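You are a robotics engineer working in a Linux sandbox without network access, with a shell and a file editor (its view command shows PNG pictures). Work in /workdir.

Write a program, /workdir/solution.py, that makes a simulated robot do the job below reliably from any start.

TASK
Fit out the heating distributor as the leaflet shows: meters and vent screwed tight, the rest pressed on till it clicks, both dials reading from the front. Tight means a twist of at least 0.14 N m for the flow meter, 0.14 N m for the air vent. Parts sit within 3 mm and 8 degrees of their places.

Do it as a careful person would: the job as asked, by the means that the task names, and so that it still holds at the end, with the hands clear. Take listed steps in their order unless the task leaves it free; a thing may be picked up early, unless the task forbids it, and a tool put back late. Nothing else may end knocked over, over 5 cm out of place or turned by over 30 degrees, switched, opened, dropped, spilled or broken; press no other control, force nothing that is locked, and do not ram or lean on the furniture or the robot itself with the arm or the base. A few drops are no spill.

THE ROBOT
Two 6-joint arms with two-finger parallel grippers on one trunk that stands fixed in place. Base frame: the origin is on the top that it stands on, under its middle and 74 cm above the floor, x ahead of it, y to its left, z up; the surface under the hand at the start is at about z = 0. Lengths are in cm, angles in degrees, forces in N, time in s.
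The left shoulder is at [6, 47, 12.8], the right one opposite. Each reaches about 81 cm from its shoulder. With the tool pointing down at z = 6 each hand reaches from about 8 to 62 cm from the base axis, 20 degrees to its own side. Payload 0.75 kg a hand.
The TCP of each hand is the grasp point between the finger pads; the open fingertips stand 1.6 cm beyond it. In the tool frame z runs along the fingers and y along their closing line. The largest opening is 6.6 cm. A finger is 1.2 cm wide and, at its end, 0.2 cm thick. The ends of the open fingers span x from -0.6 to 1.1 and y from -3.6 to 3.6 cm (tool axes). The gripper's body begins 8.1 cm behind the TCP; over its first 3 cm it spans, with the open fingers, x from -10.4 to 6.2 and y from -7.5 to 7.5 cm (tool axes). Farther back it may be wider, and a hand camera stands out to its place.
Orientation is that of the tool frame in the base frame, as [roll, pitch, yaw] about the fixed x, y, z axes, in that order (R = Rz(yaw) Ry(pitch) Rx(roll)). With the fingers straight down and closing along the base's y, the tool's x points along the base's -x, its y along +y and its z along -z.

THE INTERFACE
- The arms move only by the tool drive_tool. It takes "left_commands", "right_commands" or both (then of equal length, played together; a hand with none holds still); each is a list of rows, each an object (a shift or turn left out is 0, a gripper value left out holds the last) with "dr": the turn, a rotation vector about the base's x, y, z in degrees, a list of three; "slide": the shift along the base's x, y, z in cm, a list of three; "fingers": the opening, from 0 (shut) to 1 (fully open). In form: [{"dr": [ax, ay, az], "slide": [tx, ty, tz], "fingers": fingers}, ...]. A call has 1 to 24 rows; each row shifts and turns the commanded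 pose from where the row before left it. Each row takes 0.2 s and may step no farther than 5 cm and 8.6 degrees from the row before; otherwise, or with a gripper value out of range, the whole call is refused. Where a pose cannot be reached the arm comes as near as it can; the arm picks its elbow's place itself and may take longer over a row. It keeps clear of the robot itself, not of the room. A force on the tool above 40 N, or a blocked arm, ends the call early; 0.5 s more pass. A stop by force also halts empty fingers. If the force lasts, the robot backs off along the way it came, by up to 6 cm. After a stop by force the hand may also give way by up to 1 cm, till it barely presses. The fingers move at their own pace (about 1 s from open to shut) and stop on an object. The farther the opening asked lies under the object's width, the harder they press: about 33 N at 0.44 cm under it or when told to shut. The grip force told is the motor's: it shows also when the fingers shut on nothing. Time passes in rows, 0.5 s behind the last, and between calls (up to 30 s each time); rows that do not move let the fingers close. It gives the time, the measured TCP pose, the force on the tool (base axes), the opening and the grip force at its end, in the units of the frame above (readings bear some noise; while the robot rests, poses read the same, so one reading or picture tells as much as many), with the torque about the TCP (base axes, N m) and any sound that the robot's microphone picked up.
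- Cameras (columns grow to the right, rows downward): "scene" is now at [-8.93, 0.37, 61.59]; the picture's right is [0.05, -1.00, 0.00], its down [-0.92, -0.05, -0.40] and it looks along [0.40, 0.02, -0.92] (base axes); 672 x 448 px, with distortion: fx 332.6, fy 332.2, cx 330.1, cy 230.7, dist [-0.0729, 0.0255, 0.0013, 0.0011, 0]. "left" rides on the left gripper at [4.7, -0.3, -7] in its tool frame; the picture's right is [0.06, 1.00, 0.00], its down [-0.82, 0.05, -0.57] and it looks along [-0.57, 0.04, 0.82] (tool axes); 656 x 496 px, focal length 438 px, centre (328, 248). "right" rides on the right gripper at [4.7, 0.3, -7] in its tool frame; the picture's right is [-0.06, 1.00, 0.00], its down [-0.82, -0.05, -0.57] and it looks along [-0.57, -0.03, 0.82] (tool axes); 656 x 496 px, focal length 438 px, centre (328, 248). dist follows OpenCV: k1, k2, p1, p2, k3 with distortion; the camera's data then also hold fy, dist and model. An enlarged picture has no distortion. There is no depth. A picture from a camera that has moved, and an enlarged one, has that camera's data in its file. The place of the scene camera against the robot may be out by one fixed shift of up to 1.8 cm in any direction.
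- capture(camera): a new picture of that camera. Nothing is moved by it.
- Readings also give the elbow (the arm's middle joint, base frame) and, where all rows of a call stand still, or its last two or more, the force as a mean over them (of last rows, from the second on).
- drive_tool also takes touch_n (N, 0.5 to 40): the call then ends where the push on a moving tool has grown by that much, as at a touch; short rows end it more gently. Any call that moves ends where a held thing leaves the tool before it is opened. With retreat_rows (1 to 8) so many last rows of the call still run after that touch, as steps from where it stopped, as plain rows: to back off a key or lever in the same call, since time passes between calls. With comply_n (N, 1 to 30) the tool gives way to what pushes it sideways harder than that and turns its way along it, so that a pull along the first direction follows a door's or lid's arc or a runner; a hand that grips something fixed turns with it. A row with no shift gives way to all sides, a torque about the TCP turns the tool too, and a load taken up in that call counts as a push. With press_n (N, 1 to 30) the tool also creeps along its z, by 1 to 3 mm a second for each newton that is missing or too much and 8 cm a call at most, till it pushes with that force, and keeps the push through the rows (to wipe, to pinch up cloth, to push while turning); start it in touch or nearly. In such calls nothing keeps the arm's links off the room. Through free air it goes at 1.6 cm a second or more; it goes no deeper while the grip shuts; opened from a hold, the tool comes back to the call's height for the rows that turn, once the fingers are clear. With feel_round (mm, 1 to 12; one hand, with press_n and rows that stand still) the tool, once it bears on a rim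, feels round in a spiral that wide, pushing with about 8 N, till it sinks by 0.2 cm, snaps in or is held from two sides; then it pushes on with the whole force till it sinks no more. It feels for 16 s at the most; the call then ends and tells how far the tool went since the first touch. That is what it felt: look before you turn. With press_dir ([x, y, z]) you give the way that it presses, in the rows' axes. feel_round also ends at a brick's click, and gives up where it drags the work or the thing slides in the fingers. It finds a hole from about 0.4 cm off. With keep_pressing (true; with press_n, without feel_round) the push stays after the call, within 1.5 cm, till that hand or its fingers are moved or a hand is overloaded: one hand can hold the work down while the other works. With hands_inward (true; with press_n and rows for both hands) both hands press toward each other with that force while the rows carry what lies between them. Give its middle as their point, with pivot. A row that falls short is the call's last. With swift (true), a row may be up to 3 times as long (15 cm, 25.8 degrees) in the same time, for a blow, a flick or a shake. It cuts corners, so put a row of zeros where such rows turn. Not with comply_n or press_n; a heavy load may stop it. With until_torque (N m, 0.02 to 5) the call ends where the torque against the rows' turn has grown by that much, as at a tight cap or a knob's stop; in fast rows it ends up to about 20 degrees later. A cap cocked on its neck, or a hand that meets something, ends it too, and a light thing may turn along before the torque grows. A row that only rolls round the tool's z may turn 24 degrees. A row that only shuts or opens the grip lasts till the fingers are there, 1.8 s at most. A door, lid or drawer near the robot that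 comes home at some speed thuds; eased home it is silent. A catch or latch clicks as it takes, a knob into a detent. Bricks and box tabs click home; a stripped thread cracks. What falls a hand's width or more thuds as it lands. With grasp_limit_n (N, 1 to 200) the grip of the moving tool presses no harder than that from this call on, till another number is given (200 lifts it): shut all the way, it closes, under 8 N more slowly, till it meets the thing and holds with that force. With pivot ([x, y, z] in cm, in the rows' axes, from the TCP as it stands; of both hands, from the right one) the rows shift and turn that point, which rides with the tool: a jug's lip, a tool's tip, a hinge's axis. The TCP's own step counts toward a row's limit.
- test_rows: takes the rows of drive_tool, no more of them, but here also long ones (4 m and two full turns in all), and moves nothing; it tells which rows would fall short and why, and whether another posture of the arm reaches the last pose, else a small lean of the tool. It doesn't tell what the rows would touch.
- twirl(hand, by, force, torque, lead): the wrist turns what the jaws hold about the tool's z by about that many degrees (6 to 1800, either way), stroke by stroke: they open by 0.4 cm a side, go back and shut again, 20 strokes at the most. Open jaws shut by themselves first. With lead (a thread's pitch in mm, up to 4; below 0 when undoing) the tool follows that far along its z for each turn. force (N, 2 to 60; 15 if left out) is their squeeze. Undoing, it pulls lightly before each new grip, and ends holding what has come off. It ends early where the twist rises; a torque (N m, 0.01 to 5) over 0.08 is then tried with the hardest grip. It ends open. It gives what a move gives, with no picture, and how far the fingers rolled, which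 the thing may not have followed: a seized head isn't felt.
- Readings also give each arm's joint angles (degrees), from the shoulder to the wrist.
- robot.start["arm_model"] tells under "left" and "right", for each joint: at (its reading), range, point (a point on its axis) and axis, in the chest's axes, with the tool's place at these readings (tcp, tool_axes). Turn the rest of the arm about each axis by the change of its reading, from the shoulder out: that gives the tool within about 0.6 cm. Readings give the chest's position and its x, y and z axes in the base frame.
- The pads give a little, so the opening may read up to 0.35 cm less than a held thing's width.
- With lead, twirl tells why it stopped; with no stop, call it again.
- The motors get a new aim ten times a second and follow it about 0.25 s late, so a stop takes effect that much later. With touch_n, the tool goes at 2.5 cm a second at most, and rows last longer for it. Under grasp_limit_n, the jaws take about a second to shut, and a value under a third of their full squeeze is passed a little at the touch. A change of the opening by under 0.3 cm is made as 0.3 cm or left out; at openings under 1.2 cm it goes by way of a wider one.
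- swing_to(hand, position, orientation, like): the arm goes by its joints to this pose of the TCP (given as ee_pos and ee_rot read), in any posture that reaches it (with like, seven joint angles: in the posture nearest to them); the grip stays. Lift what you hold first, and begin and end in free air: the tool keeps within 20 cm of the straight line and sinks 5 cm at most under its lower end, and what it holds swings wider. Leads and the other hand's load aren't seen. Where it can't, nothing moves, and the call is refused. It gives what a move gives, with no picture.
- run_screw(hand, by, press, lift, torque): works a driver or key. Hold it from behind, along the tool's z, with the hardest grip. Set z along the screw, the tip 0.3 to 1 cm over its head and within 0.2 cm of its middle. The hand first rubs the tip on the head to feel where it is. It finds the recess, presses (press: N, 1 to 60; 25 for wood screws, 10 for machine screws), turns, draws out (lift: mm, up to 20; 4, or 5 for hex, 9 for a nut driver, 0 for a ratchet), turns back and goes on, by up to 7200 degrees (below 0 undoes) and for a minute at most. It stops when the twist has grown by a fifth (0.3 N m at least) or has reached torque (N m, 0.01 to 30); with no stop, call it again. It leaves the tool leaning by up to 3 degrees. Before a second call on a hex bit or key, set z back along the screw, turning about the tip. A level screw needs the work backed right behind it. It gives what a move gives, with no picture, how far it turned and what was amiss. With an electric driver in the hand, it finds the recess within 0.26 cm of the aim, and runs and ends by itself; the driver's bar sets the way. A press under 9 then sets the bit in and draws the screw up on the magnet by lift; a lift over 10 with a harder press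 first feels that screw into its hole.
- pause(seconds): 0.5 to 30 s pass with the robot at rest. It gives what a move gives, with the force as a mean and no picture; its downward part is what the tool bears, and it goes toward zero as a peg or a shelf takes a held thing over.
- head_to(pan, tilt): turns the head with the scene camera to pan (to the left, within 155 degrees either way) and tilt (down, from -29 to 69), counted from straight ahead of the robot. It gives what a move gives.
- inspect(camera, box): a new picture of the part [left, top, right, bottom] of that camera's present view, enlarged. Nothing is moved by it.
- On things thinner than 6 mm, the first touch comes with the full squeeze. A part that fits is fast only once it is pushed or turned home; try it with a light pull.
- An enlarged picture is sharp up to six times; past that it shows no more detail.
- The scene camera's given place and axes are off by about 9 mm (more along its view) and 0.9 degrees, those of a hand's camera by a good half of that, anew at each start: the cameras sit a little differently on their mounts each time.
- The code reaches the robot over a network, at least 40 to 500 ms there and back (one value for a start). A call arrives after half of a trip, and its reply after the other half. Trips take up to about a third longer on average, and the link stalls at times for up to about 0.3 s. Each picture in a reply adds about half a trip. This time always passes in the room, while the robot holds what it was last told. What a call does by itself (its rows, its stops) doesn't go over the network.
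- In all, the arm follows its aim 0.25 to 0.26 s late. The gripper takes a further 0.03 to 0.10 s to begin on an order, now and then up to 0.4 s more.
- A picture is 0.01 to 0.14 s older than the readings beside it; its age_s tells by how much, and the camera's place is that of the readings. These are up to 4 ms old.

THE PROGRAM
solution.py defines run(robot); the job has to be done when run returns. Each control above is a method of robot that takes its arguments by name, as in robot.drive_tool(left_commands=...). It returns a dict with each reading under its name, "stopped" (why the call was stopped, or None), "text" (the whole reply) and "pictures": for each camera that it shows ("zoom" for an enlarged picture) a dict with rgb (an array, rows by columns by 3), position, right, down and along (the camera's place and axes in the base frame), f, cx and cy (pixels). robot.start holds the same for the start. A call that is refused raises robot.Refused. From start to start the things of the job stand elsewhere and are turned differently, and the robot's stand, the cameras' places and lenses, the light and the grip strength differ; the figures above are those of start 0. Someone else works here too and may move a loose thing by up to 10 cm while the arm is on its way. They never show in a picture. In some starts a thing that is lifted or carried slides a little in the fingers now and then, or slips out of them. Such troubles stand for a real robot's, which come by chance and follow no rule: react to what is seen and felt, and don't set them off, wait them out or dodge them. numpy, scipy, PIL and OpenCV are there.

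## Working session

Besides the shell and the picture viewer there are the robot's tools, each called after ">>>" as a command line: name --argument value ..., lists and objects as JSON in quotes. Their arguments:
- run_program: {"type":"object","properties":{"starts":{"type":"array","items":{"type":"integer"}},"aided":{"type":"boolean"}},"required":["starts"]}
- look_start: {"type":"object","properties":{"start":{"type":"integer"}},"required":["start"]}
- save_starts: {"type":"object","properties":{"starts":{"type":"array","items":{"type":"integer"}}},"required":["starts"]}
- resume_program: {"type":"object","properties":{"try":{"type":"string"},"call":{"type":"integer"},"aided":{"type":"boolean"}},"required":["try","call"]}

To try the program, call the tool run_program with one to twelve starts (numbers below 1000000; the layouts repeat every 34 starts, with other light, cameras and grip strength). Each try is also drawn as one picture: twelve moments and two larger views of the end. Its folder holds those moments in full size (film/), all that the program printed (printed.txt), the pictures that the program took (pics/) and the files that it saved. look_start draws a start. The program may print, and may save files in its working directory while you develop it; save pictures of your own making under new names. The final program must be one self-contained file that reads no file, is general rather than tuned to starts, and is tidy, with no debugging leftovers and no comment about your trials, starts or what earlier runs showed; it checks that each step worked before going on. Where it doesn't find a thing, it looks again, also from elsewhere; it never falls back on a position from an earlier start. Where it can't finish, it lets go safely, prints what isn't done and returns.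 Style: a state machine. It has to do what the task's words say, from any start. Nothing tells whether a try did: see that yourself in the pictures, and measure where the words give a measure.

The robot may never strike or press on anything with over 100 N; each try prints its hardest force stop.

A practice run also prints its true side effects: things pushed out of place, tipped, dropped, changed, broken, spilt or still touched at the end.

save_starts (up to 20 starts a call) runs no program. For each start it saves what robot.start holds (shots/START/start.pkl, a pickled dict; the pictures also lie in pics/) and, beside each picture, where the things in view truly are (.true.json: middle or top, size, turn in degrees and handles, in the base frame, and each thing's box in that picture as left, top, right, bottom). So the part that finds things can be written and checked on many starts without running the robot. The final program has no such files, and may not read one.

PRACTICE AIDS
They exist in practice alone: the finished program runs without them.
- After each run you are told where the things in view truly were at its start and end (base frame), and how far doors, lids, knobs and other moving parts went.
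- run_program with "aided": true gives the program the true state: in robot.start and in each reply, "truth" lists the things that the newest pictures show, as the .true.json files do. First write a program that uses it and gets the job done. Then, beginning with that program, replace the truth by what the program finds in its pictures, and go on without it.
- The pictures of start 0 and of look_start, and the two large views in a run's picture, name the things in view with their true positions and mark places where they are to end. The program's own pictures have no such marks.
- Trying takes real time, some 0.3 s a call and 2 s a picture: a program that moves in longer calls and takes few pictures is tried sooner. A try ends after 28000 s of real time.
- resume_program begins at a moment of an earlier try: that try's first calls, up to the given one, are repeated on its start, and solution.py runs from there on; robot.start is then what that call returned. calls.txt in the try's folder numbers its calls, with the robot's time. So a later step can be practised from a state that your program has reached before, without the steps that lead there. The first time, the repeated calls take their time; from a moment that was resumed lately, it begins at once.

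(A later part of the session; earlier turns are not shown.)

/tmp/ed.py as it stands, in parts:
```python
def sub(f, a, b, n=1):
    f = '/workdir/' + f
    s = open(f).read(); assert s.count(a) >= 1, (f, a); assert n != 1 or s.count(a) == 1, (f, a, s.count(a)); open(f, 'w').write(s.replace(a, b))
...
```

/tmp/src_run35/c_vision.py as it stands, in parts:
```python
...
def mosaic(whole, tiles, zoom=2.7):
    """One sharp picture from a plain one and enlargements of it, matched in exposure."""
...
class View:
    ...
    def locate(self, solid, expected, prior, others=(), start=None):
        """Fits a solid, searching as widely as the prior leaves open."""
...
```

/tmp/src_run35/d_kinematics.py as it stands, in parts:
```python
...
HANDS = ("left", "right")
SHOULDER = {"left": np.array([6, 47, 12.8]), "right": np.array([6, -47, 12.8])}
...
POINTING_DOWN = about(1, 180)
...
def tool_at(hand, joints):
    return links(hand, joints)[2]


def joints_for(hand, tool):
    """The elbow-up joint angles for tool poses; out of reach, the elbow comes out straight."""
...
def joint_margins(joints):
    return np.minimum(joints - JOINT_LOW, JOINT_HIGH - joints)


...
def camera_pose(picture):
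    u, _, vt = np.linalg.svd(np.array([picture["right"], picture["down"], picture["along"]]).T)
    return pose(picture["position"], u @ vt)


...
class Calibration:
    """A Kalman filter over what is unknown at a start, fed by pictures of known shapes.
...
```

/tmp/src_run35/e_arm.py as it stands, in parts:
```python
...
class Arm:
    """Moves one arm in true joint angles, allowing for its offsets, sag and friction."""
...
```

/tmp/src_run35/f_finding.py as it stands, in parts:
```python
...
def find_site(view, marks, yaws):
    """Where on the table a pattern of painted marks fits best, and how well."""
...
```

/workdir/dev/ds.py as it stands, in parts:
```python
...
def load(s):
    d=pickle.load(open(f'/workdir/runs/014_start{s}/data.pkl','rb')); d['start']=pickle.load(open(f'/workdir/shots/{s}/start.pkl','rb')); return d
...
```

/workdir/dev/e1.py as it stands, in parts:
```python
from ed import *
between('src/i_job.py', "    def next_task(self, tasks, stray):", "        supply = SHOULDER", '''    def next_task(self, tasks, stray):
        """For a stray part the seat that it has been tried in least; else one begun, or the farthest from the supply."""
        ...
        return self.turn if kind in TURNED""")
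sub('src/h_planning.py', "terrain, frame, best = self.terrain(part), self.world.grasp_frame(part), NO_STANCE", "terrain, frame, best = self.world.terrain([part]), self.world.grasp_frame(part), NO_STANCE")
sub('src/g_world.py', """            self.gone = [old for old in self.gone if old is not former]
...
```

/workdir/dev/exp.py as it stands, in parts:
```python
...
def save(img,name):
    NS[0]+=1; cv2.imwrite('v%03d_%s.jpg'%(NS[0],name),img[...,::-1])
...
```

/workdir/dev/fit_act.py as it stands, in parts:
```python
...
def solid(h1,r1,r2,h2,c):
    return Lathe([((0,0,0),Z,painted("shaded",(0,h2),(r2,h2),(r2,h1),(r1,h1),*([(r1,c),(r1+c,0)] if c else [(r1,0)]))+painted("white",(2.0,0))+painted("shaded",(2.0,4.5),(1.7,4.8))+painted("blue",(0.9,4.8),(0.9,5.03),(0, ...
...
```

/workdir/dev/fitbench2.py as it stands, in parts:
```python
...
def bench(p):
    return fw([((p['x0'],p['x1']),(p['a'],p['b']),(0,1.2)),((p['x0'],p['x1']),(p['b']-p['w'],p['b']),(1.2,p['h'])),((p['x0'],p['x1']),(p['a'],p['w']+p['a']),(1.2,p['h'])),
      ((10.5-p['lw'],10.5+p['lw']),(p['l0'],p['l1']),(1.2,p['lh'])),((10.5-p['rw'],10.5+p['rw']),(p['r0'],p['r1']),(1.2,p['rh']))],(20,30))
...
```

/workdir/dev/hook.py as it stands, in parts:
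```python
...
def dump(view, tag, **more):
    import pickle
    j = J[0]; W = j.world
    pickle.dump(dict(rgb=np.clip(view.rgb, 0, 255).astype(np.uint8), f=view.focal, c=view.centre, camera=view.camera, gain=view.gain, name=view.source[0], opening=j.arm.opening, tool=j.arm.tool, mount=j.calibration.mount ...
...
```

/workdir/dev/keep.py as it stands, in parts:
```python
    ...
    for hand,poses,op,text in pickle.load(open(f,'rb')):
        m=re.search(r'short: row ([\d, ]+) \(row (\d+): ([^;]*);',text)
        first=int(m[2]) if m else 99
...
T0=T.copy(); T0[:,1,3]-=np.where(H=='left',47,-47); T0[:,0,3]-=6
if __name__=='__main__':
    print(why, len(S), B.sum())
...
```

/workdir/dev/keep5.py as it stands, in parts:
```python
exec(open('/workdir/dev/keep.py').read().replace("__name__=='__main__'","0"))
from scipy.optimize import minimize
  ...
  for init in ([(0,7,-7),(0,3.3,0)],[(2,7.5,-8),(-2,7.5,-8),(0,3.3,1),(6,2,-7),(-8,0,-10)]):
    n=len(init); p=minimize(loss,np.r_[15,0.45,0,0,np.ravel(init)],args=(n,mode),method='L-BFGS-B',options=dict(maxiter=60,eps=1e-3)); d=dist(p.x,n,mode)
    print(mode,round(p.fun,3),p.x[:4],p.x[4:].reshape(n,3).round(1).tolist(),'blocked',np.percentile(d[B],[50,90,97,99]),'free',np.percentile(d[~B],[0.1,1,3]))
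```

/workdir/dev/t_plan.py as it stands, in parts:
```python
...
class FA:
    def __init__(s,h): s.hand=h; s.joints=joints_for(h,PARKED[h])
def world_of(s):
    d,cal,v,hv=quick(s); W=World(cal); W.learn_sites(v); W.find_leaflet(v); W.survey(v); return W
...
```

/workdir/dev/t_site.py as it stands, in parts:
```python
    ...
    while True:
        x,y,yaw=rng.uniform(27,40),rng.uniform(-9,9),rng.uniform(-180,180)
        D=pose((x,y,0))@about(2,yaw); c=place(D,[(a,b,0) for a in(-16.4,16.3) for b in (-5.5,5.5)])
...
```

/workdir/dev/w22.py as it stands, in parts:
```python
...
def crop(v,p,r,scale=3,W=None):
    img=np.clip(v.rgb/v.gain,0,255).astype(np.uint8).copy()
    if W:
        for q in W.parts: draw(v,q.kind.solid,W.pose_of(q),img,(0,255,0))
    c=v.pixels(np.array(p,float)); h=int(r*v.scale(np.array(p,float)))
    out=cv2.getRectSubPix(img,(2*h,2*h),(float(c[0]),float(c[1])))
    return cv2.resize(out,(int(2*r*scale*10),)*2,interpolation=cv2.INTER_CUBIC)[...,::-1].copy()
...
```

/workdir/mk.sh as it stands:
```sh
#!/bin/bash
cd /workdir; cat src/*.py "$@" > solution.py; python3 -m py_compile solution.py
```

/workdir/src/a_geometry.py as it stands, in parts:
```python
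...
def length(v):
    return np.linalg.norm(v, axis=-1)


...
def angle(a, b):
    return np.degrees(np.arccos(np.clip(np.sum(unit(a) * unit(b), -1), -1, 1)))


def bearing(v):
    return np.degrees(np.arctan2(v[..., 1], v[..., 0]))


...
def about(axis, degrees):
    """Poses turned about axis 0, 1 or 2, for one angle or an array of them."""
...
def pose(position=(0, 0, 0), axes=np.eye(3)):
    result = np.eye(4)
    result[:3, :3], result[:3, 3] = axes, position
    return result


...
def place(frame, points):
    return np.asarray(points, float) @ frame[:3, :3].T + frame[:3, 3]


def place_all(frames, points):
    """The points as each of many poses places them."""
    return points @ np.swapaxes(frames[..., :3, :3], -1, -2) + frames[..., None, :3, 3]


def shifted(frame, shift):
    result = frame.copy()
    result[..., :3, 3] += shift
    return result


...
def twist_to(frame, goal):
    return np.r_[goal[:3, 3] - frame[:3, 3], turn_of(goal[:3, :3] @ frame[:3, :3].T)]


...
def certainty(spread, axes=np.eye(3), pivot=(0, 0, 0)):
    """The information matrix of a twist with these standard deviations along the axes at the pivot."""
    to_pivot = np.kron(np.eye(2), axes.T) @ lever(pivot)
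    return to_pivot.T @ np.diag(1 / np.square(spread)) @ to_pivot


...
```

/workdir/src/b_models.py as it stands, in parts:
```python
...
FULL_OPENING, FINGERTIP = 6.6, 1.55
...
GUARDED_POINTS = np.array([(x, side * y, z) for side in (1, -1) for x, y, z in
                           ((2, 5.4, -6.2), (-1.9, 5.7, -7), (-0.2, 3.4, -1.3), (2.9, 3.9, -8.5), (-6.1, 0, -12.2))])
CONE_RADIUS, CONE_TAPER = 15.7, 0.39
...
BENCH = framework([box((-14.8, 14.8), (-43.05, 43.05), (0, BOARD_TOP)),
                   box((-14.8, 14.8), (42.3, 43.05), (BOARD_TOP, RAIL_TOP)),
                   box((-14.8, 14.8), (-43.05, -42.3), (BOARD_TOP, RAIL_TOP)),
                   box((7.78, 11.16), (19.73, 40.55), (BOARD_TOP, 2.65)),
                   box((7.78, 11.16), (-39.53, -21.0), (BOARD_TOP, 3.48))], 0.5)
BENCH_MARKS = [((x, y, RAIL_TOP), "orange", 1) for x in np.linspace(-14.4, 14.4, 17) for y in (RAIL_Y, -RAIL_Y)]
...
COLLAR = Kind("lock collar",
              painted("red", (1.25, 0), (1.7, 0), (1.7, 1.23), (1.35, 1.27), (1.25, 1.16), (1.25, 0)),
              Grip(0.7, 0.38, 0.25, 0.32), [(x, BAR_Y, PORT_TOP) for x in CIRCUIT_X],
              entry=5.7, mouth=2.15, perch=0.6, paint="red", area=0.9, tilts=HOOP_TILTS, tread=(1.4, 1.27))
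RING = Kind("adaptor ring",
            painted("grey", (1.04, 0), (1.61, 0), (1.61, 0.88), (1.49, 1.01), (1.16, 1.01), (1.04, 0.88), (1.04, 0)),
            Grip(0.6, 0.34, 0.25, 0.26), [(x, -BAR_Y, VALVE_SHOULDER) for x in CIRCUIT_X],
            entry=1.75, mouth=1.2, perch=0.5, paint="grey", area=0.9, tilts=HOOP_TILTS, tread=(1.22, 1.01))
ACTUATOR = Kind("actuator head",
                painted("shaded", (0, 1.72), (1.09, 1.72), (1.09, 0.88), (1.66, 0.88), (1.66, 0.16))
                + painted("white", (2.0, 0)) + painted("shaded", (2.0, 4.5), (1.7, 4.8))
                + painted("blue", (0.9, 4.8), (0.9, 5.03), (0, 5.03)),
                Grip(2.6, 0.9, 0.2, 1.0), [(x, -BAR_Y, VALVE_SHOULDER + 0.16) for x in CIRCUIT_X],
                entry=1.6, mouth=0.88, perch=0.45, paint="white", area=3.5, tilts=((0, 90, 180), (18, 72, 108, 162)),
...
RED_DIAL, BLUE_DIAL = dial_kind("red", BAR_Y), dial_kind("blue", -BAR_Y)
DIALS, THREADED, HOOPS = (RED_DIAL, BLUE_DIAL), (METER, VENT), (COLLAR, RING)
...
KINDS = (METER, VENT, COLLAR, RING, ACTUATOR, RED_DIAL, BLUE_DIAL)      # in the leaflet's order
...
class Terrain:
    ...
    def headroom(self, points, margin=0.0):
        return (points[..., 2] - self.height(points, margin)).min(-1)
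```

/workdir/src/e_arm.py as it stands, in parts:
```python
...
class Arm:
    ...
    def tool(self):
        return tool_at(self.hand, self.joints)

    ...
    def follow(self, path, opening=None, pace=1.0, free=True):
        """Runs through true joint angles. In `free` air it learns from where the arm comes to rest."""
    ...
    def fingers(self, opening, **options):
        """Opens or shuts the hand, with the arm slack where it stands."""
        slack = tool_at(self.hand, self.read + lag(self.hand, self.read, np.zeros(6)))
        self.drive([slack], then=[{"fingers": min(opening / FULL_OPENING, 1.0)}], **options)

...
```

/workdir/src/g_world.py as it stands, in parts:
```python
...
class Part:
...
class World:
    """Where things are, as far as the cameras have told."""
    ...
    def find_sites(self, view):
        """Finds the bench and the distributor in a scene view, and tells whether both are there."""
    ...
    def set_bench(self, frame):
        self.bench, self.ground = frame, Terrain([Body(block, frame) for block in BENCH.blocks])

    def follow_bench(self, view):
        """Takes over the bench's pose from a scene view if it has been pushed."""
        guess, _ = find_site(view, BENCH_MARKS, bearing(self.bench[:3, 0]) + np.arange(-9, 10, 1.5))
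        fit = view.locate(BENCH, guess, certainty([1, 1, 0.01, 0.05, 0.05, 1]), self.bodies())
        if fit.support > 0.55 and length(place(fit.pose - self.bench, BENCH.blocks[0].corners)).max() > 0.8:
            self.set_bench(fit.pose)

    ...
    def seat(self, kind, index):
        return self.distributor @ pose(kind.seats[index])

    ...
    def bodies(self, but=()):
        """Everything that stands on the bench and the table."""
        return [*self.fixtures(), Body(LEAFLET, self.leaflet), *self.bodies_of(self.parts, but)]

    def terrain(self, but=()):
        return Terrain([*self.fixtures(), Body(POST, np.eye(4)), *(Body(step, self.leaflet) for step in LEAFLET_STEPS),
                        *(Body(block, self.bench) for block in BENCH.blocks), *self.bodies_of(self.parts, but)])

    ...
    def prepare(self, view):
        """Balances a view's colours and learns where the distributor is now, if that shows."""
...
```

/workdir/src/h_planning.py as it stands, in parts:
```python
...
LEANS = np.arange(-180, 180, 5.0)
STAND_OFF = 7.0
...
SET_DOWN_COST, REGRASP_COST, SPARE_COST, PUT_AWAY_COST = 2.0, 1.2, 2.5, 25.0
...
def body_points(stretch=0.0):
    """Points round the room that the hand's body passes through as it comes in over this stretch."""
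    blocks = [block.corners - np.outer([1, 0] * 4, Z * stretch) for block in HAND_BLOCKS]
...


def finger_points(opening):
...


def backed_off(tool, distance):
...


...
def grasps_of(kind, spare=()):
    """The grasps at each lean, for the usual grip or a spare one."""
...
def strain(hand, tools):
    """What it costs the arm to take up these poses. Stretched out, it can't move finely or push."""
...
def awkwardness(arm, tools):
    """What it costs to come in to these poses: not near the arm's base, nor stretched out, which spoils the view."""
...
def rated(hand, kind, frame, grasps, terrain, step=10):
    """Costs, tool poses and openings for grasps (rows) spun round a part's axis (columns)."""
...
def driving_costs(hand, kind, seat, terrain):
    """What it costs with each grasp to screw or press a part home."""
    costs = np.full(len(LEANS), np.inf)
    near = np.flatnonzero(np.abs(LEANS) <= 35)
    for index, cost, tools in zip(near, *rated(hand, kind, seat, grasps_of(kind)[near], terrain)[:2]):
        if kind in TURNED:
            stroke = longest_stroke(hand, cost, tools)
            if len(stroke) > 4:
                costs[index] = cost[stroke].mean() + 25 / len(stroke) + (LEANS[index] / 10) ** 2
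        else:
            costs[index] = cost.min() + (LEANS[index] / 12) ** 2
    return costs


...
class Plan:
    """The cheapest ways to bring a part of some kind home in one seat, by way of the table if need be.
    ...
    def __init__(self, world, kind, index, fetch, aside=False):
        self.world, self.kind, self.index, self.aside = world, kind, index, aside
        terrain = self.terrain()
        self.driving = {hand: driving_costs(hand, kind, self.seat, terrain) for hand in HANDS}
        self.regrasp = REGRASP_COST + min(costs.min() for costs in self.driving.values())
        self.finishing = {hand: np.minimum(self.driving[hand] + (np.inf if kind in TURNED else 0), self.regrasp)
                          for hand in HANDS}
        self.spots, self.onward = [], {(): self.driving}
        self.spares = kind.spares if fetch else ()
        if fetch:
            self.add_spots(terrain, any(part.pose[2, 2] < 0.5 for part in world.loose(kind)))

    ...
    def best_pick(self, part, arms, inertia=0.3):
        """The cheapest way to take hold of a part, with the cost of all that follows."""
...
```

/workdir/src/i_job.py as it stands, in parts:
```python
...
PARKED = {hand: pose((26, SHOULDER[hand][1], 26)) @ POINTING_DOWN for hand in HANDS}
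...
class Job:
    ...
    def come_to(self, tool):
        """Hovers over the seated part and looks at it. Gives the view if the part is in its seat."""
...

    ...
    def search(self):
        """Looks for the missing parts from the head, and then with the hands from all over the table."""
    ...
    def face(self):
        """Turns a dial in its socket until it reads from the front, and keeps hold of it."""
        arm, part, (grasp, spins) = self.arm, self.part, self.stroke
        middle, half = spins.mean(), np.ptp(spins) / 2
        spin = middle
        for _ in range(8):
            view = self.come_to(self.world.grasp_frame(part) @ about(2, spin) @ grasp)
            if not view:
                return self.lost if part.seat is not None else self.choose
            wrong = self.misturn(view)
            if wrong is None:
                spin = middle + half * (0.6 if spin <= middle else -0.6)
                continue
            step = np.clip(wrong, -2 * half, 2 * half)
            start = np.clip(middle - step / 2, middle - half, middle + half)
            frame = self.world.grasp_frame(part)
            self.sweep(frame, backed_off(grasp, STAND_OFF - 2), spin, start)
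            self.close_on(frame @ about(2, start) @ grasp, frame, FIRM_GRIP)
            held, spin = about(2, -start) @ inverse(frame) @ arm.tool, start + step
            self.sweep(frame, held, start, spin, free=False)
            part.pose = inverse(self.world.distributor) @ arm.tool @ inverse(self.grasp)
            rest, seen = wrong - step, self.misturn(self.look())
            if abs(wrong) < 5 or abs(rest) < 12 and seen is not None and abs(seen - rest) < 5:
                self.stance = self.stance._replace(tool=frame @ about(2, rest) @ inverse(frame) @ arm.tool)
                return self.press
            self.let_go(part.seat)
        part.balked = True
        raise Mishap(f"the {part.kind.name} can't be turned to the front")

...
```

```bash
cd /workdir && ./mk.sh && cd dev && sed -i 's/s.joints=joints_for(h,PARKED\[h\])/s.joints=joints_for(h,PARKED[h]); s.offsets=np.zeros(6)/' t_plan.py && cat > t_dial.py <<'E'
from t_plan import *
W=world_of(14); print(W.leaflet[:3,3], W.bench[:3,3])
W.distributor=pose((34.5,-3.6,0))@about(2,179); W.parts=[]
for kind in KINDS[:-1]:
    for i in range(len(kind.seats)): W.parts.append(Part(kind,pose(kind.seats[i]),seat=i,home=True))
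kind=BLUE_DIAL; seat=W.seat(kind,0); print(seat[:3,3]); terrain=W.terrain()
for hand in HANDS:
    for lean in (-60,-50,-45,-40,-35,-30,-25,-20,-15,15,20,25,30,35,40,45,50,60):
        g=grasps_of(kind)[np.flatnonzero(LEANS==lean)]
        (cost,),(tools,),_=rated(hand,kind,seat,g,terrain)
        st=strain(hand,tools); f=terrain.headroom(place_all(tools,finger_points(4.3)))>0.05; b=terrain.headroom(place_all(tools,body_points(STAND_OFF)),0.8)>0.5
        print(hand[0],'%4d'%lean,''.join('.' if np.isinf(s) else 'f' if not ff else 'b' if not bb else 'x' if np.isinf(c) else '%d'%min(c,9) for s,ff,bb,c in zip(st,f,b,cost)))
E
python3 t_dial.py
```

```text
[52.24 -4.61 -0.  ] [32.93 -4.86  0.  ]
[47.36 -0.22  7.8 ]
l  -60 .......b335ff..ffffff...............
l  -50 .......4224fffffffbff...............
l  -45 .......4224fffffffbff...............
l  -40 .......5224fffffffbf................
l  -35 .......x32ffffffffbf................
l  -30 ........43fffffbbbbb................
l  -25 .........5fffff3346.................
l  -20 ..........ffff334x..................
l  -15 ....................................
l   15 ....................................
l   20 ...........................f74...33x
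l   25 5.........................ffxff..423
l   30 bb........................7ff4f..ffb
l   35 bb.......................x4ffff..ffb
l   40 bf.......................54ffff.ffff
l   45 bff......................53xfff.ffff
l   50 bff......................52ffff.ffff
l   60 bff......................b44fff..fff
r  -60 ................fffffff.fffffff.....
r  -50 ................ffbffffffffffbb.....
r  -45 .................fbfffffffbff5......
r  -40 .................fbfffffffbbfb......
r  -35 .................fbffffffff3f5......
r  -30 .................bbbbbfffff23.......
r  -25 ..................643bfffff35.......
r  -20 ...................x5bbffffx........
r  -15 ......................bff...........
r   15 ...x...x............................
r   20 .644...46f..........................
r   25 54bb...5xff.........................
r   30 bbff..fbff6x.......................b
r   35 bbfff.ffff64.......................b
r   40 bffff.ffff43.......................f
r   45 bffff.ffff33.......................f
r   50 bffff.ffff44b.....................ff
r   60 bffff.fffbfff.....................ff
```

```bash
cd /workdir && python3 - <<'E'
from PIL import Image
im=Image.open('runs/035_start23/film.png'); im.crop((0,600,660,1000)).resize((990,600)).save('/tmp/m.png')
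E
```

```text
(no output)
```

View /tmp/m.png

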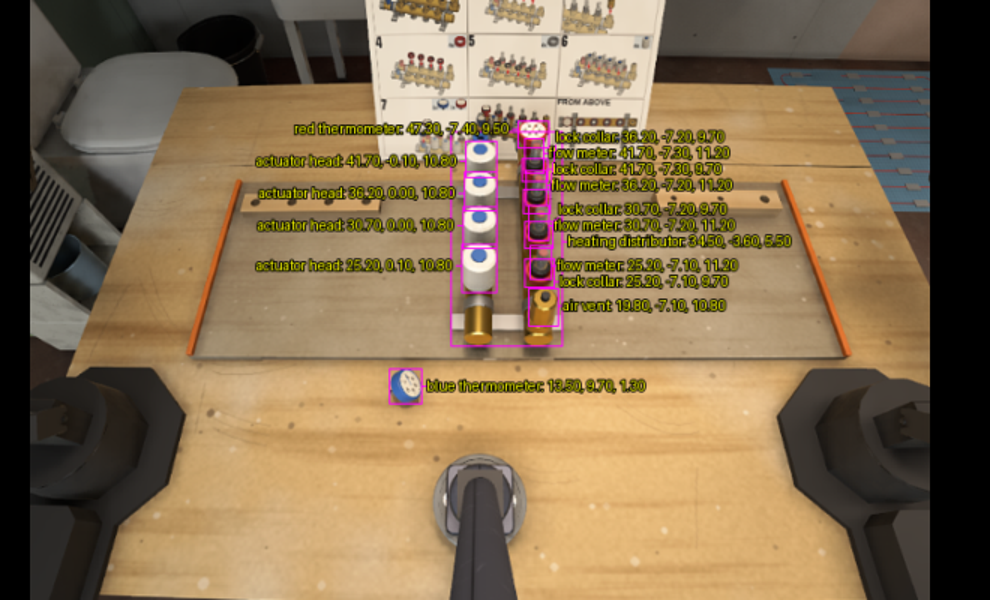

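```bash
cd /workdir/dev && cat > /tmp/e3.py <<'E'
from ed import *
sub('src/h_planning.py','''    near = np.flatnonzero(np.abs(LEANS) <= 35)
''','''    near = np.flatnonzero(np.abs(LEANS) <= (50 if kind in DIALS else 35))
''')
sub('src/h_planning.py','''            if len(stroke) > 4:
''','''            if len(stroke) > (2 if kind in DIALS else 3):
''')
sub('src/h_planning.py','''        self.driving = {hand: driving_costs(hand, kind, self.seat, terrain) for hand in HANDS}
        self.regrasp = REGRASP_COST + min(costs.min() for costs in self.driving.values())
''','''        driving = np.array([driving_costs(hand, kind, self.seat, terrain) for hand in HANDS])
        driving -= np.clip(driving.min() - 6, 0, 50)        # what can't be avoided mustn't outweigh what can
        self.driving, self.regrasp = dict(zip(HANDS, driving)), REGRASP_COST + driving.min()
''')
sub('src/i_job.py','''        for _ in range(8):
            view = self.come_to(''','''        for _ in range(8 + int(90 / half)):
            view = self.come_to(''')
sub('src/i_job.py','abs(wrong) < 5 or abs(rest) < 12 and','abs(wrong) < 5 or abs(rest) < 4 and')
E
python3 /tmp/e3.py; cd ..; ./mk.sh; cd dev; sed -i 's/rng.uniform(27,40)/rng.uniform(30,39)/' t_site.py; (timeout 280 python3 t_site.py 5 40 > /tmp/s5.txt &) ; timeout 280 python3 t_site.py 6 40 > /tmp/s6.txt; sleep 3; cat /tmp/s5.txt /tmp/s6.txt | wc -l; grep -h INF /tmp/s5.txt /tmp/s6.txt | cut -c1-170
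```

```text
82
```

```bash
cd /workdir; cd dev && cat > t_bench.py <<'E'
import json, glob, pickle
exec(''.join(open(f).read() for f in sorted(glob.glob('/workdir/src/*.py'))))
np.set_printoptions(precision=2, suppress=True, linewidth=200)
P='/workdir/runs/035_start17/pics/'
def pic(n,name):
    d=json.load(open(P+'%03d_%s.json'%(n,name))); d['rgb']=cv2.imread(P+'%03d_%s.png'%(n,name))[...,::-1].copy(); return d
start=pickle.load(open('/workdir/shots/0/start.pkl','rb'))
cal=Calibration(start); W=World(cal)
def scene(n):
    w=pic(n,'scene'); return cal.view(mosaic(w,[pic(n+k,'zoom') for k in range(1,7)]),'scene',camera_pose(w))
print(W.find_sites(scene(4)), W.bench[:2,3], bearing(W.bench[:3,0]))
for n in (567,601,627,645,668,689,712,730,748,848,1494):
    v=scene(n); W.prepare(v)
    guess,_=find_site(v,BENCH_MARKS,bearing(W.bench[:3,0])+np.arange(-9,10,1.5)); fit=v.locate(BENCH,guess,certainty([1,1,0.01,0.05,0.05,1]),W.bodies())
    W.follow_bench(v); print(n,'%.2f'%fit.support,fit.pose[:3,3],'%.1f'%bearing(fit.pose[:3,0]),'->',W.bench[:2,3],'%.1f'%bearing(W.bench[:3,0]))
E
python3 t_bench.py; cat > t_near.py <<'E'
from t_plan import *
W=world_of(14); W.parts=[]; arms={h:FA(h) for h in HANDS}
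W.set_bench(pose((32.5,4.8,0)))
def room(arm,t):
    pts=place(t,GUARDED_POINTS); return np.min(length((pts-SHOULDER[arm.hand])[:,:2])+CONE_TAPER*pts[:,2])-CONE_RADIUS
for kind,mid,tilt in ((RING,(18.3,45.6,1.72),0),(RING,(13.6,33.5,0.52),0),(RING,(12.7,35.2,0.52),0),(RING,(18.6,47,0.52),0),(ACTUATOR,(19.7,-43,2.0),90),(COLLAR,(48,40.7,1.5),36),(ACTUATOR,(58.2,-26,2.0),90)):
  for head in ((0,45,90,135,180) if tilt==90 else (0,)):
    part=Part(kind,pose(mid)@about(2,head)@about(1,tilt)@pose(-kind.solid.middle)); W.parts=[part]
    Pn=Plan(W,kind,0,True); st=Pn.best_pick(part,arms)
    if st.tool is None: print(kind.name,mid,head,'INF'); continue
    print(kind.name,mid,head,'cost %.1f'%st.cost,'awk %.1f'%awkwardness(arms[st.hand],st.tool[None])[0],'room %.1f'%room(arms[st.hand],st.tool),'slant %.0f'%angle(st.tool[:3,2],-Z),'hover',joints_for(st.hand,backed_off(st.tool,7)).round())
E
python3 t_near.py
```

```text
True [31.55  4.97] -0.7222725824791706
567 0.81 [31.61  4.93  0.  ] -0.7 -> [31.55  4.97] -0.7
601 0.79 [31.62  4.92  0.  ] -0.7 -> [31.55  4.97] -0.7
627 0.81 [31.63  4.91  0.  ] -0.7 -> [31.55  4.97] -0.7
645 0.81 [29.53  5.43  0.  ] 2.0 -> [29.53  5.43] 2.0
668 0.81 [29.53  5.43  0.  ] 2.0 -> [29.53  5.43] 2.0
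689 0.81 [29.53  5.43  0.  ] 2.0 -> [29.53  5.43] 2.0
712 0.81 [28.96  5.48  0.  ] 2.8 -> [28.96  5.48] 2.8
730 0.81 [28.96  5.48  0.  ] 2.8 -> [28.96  5.48] 2.8
748 0.81 [28.96  5.48  0.  ] 2.8 -> [28.96  5.48] 2.8
848 0.81 [28.96  5.48  0.  ] 2.8 -> [28.96  5.48] 2.8
1494 0.81 [28.96  5.48  0.  ] 2.8 -> [28.96  5.48] 2.8
adaptor ring (18.3, 45.6, 1.72) 0 INF
adaptor ring (13.6, 33.5, 0.52) 0 cost 2.3 awk 0.0 room 2.0 slant 20 hover [-64. -11. 134.   2.  77.   5.]
adaptor ring (12.7, 35.2, 0.52) 0 cost 5.8 awk 1.3 room 1.0 slant 35 hover [-60.   1. 128.  -0.  86.  -0.]
adaptor ring (18.6, 47, 0.52) 0 INF
actuator head (19.7, -43, 2.0) 0 cost 6.6 awk 1.3 room 1.0 slant 31 hover [ 16.  -3. 128.  -0.  86.  19.]
actuator head (19.7, -43, 2.0) 45 cost 7.1 awk 0.0 room 1.8 slant 35 hover [ 32.   2. 125.  -7.  88. -10.]
actuator head (19.7, -43, 2.0) 90 cost 18.7 awk 6.6 room 0.0 slant 41 hover [ 37.   6. 123.  -8.  92. -58.]
actuator head (19.7, -43, 2.0) 135 cost 17.7 awk 2.5 room 0.7 slant 33 hover [ 14.   0. 125.  -2.  88.  63.]
actuator head (19.7, -43, 2.0) 180 cost 10.2 awk 0.0 room 1.8 slant 5 hover [ 13. -29. 142.   1.  71.  12.]
lock collar (48, 40.7, 1.5) 0 cost 1.7 awk 0.0 room 29.4 slant 26 hover [ -7.  44.  52.  -3. 109.  -7.]
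actuator head (58.2, -26, 2.0) 0 INF
actuator head (58.2, -26, 2.0) 45 INF
actuator head (58.2, -26, 2.0) 90 cost 13.3 awk 0.0 room 34.2 slant 28 hover [ 13.  22.  91.  21.  45. -93.]
actuator head (58.2, -26, 2.0) 135 INF
actuator head (58.2, -26, 2.0) 180 INF
```

```bash
cd /workdir
cat > dev/x_probe2.py <<'E'


import pickle, time
def run(robot):
    cal = Calibration(robot.start)
    arms = {h: Arm(robot, h, cal) for h in HANDS}
    for h, o in zip(HANDS, (0.3, 4.4)):
        arms[h].follow([joints_for(h, PARKED[h])]); arms[h].fingers(o); arms[h].follow([joints_for(h, PARKED[h])])
    rng = np.random.default_rng(int(robot.start['pictures']['scene']['f'] * 10))
    data, t0 = [], time.time()
    while len(data) < 1500 and time.time() - t0 < 270:
        hand = HANDS[len(data) % 2]; arm = arms[hand]; opening = arm.opening
        az, rad, z = rng.uniform(-80, 80), rng.uniform(10.5, 13.5 if hand == 'left' else 15), rng.uniform(0.2, 3)
        slant, head = rng.uniform(0, 60), az + 180 + rng.normal(0, 35)
        p = SHOULDER[hand] * [1, 1, 0] + about(2, az)[:3, 0] * rad + z * Z
        tool = pose(p) @ about(2, head) @ about(1, -slant) @ about(2, rng.choice([0, 180]) + rng.normal(0, 35)) @ POINTING_DOWN @ pose(-FINGERTIP * Z)
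        if joint_margins(joints_for(hand, tool)).min() < 3: continue
        out_dir = about(2, az)[:3, 0]
        line_ = [shifted(tool, d * out_dir + max(d - 6, 0) * Z) for d in (14, 8, 6, 5, 4, 3.5, 3, 2.5, 2, 1.5, 1, 0.5, 0)]
        qs = joints_for(hand, np.array(line_))
        if joint_margins(qs).min() < 0 or np.abs(np.diff(qs, axis=0)).max() > 50: continue
        poses = [tool_at(hand, q) for q in np.linspace(arm.read, qs[0], 5)[1:-1]] + line_
        rows, c = [], arm.command
        for P in poses:
            tw = twist_to(c, P); c = P
            rows.append({'slide': tw[:3].tolist(), 'dr': tw[3:].tolist()})
        try: text = robot.test_rows(**{hand + '_commands': rows})['text']
        except robot.Refused as e: text = 'REFUSED ' + str(e)
        data.append((hand, poses, opening, text))
    pickle.dump(data, open('probe.pkl', 'wb'))
E
./mk.sh dev/x_probe2.py
```

```text
(no output)
```

>>> run_program --starts '[0]' --aided true

```text
start 0: the program ran to its end; ended at 89 s after 924 calls; force stops 0; side effects: none; picture: runs/038_start0/film.png
truly, at the start (base frame, cm): heating distributor middle [30.1, 6.0, 5.5], turned -91.0 degrees; flow meter middle [41.0, 43.7, 4.8], turned -91.0 degrees; flow meter middle [41.0, 38.1, 4.8], turned -91.0 degrees; flow meter middle [40.9, 32.5, 4.8], turned -91.0 degrees; flow meter middle [41.8, 23.5, 2.4], turned -156.0 degrees; air vent middle [40.2, -32.0, 5.2], turned -91.0 degrees; lock collar middle [34.2, 28.8, 1.9], turned -91.0 degrees; lock collar middle [34.4, 37.7, 1.9], turned -168.0 degrees; lock collar middle [48.7, 33.0, 0.7], turned -121.0 degrees; lock collar middle [26.7, 37.5, 1.9], turned 94.0 degrees; adaptor ring middle [46.0, 40.2, 1.8], turned -30.0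 degrees; adaptor ring middle [28.6, 45.9, 1.8], turned -29.0 degrees; adaptor ring middle [22.8, 45.6, 1.8], turned 105.0 degrees; adaptor ring middle [21.8, 29.4, 1.8], turned -26.0 degrees; actuator head middle [42.0, -1.6, 3.2], turned 43.0 degrees; actuator head middle [31.1, -26.1, 3.2], turned -117.0 degrees
truly, at the end (base frame, cm): heating distributor middle [30.1, 6.0, 5.5], turned -91.0 degrees; flow meter middle [41.0, 43.7, 4.8], turned -91.0 degrees; flow meter middle [41.0, 38.1, 4.8], turned -91.0 degrees; flow meter middle [40.9, 32.5, 4.8], turned -91.0 degrees; flow meter middle [41.8, 23.5, 2.4], turned -156.0 degrees; air vent middle [40.2, -32.0, 5.2], turned -91.0 degrees; lock collar middle [34.2, 28.8, 1.9], turned -91.0 degrees; lock collar middle [34.4, 37.7, 1.9], turned -168.0 degrees; lock collar middle [48.7, 33.0, 0.7], turned -121.0 degrees; lock collar middle [26.7, 37.5, 1.9], turned 94.0 degrees; adaptor ring middle [46.0, 40.2, 1.8], turned -30.0 degrees; adaptor ring middle [28.6, 45.9, 1.8], turned -29.0 degrees; adaptor ring middle [22.8, 45.6, 1.8], turned 105.0 degrees; adaptor ring middle [21.8, 29.4, 1.8], turned -26.0 degrees; actuator head middle [42.0, -1.6, 3.2], turned 43.0 degrees; actuator head middle [31.1, -26.1, 3.2], turned -117.0 degrees
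```

```bash
cd /workdir; cat > dev/keep6.py <<'E'
exec(open('/workdir/dev/keep.py').read().replace("__name__=='__main__'","0"))
OLD=(T0,np.full(len(B),6.6),B)
S=[]; why=Counter()
for hand,poses,op,text in pickle.load(open('/workdir/runs/038_start0/probe.pkl','rb')):
    m=re.search(r'short: row ([\d, ]+) \(row (\d+): ([^;]*);',text); first=int(m[2]) if m else 99
    why[m[3] if m else text[:30]]+=1
    if m and ('body' not in m[3] or first<7): continue
    for k in range(6,17):
        if first-4<=k<=first or first==99 and k>13: S.append((hand,poses[k-1],op,k==first))
H=np.array([s[0] for s in S]); T0=np.array([s[1] for s in S]); OP=np.array([s[2] for s in S]); B=np.array([s[3] for s in S])
T0[:,1,3]-=np.where(H=='left',47,-47); T0[:,0,3]-=6
if __name__=='__main__':
    print(why,set(OP))
    P=place_all(T0,GUARDED_POINTS); room=np.min(length(P[...,:2])+CONE_TAPER*P[...,2],-1)-CONE_RADIUS
    tip=place_all(T0,[(0.35,0,1.55)])[:,0]; slant=angle(T0[:,:3,2],-Z); az=np.abs(bearing(tip))
    for h in HANDS:
        m=H==h; print(h,'room blocked',np.percentile(room[m&B],[3,25,50,75,97]),'free',np.percentile(room[m&~B],[1,10]))
        for lo,hi in ((0,15),(15,30),(30,45),(45,60)):
            print('  slant',lo,hi,'tip r at block by az',[np.percentile(length(tip[k,:2]),[10,50,90]) for a,b in ((0,15),(15,35),(35,55),(55,85)) for k in [m&B&(slant>lo)&(slant<=hi)&(az>a)&(az<=b)] if k.any()])
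E
python3 dev/keep6.py | sed 's/array//g'
```

```text
Counter({"the arm would meet the robot's body": 508, 'every row is in reach': 410}) {np.float64(0.42), np.float64(4.4)}
left room blocked [-4.15 -3.05 -2.17 -1.45 -0.21] free [-3.75 -2.63]
  slant 0 15 tip r at block by az [([12.03, 13.44, 14.4 ]), ([12.85, 13.95, 14.66]), ([12.47, 13.7 , 14.56]), ([12.09, 13.15, 13.82])]
  slant 15 30 tip r at block by az [([11.15, 12.47, 12.89]), ([11.82, 12.57, 13.63]), ([11.46, 12.55, 13.19]), ([11.02, 12.09, 12.92])]
  slant 30 45 tip r at block by az [([10.64, 11.1 , 12.07]), ([10.89, 11.4 , 12.61]), ([10.93, 11.7 , 13.14]), ([10.69, 10.95, 11.92])]
  slant 45 60 tip r at block by az [([11.65, 15.54, 15.68]), ([10.85, 11.65, 13.36]), ([10.9 , 11.22, 11.38]), ([10.65, 11.33, 12.02])]
right room blocked [-2.96 -2.03 -1.35 -0.82  0.02] free [-2.35 -1.39]
  slant 0 15 tip r at block by az [([13.28, 14.54, 15.59]), ([13.42, 15.27, 16.08]), ([13.18, 15.14, 15.89]), ([13.66, 14.6 , 15.37])]
  slant 15 30 tip r at block by az [([12.65, 13.36, 14.19]), ([11.92, 13.75, 15.49]), ([11.79, 13.41, 15.11]), ([11.52, 13.23, 14.34])]
  slant 30 45 tip r at block by az [([11.81, 12.84, 14.4 ]), ([12.01, 13.08, 14.23]), ([11.1 , 12.48, 13.53]), ([11.21, 12.25, 13.47])]
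  slant 45 60 tip r at block by az [([11.27, 12.62, 14.26]), ([11.1 , 12.94, 13.37]), ([12.6 , 12.77, 13.29]), ([11.25, 11.73, 13.17])]
```

```bash
cd /workdir && cat > dev/keep7.py <<'E'
exec(open('/workdir/dev/keep6.py').read().replace("if __name__=='__main__'","if 0"))
from scipy.optimize import minimize
T1,O1,B1=OLD; w=T1[:,:3,3]-6*T1[:,:3,2]; k=length(w[:,:2])<20
T0,OP,B=np.vstack([T0,T1[k]]),np.r_[OP,O1[k]],np.r_[B,B1[k]]
def dist(p,nf):
    R0,slope=p[:2]; c=p[2:].reshape(-1,3); n=len(c); c=np.repeat(c[None],len(B),0); c[:,:nf,1]+=OP[:,None]/2
    c=np.concatenate([c,c*[1,-1,1]],1); P=c@np.swapaxes(T0[:,:3,:3],1,2)+T0[:,None,:3,3]
    return (length(P[...,:2])+slope*P[...,2]).min(1)-R0
def loss(p,nf): d=dist(p,nf)/0.2; return np.mean(np.where(B,3*np.logaddexp(0,d),np.logaddexp(0,-d)))
for nf,init in ((3,[(0.3,0.2,1.5),(2.5,4,-6),(-2.2,1,-4.7),(-2,7,-9),(2,7,-9)]),(4,[(0.3,0.2,1.5),(2,3.6,-4.7),(2.7,4.2,-8),(-2.2,1,-4.7),(-2,7,-9),(6,2,-7),(-8,0,-10)])):
    p=minimize(loss,np.r_[14,0.4,np.ravel(init)],args=(nf,),method='L-BFGS-B',options=dict(maxiter=70,eps=1e-3)); d=dist(p.x,nf)
    print(round(p.fun,3),p.x[:2],p.x[2:].reshape(-1,3).round(1).tolist())
    for o in (0.42,4.4,6.6): m=np.abs(OP-o)<0.1; print('  ',o,'blocked',np.percentile(d[B&m],[50,90,97,99]),'free',np.percentile(d[~B&m],[1,5]))
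E
timeout 400 python3 dev/keep7.py
```

```text
0.537 [14.18  0.18] [[0.2, 0.1, -1.7], [1.6, 1.7, -5.8], [-1.2, 1.3, -4.4], [-3.5, 2.0, -13.9], [0.6, 4.0, -12.6]]
   0.42 blocked [-0.4   0.29  0.51  1.19] free [-1.08 -0.47]
   4.4 blocked [-0.38  0.29  0.63  0.79] free [-0.95 -0.43]
   6.6 blocked [-0.57  0.54  1.26  1.96] free [-0.94 -0.28]
0.51 [12.76  0.2 ] [[0.3, -0.0, 0.3], [2.3, 2.7, -3.7], [1.2, 4.0, -8.9], [-2.2, 2.4, -3.2], [-2.8, 5.0, -11.1], [3.9, 2.8, -8.4], [-5.8, 0.3, -12.2]]
   0.42 blocked [-0.36  0.19  0.48  0.96] free [-0.97 -0.5 ]
   4.4 blocked [-0.31  0.23  0.54  0.62] free [-0.98 -0.46]
   6.6 blocked [-0.54  0.42  1.04  1.61] free [-0.99 -0.23]
```

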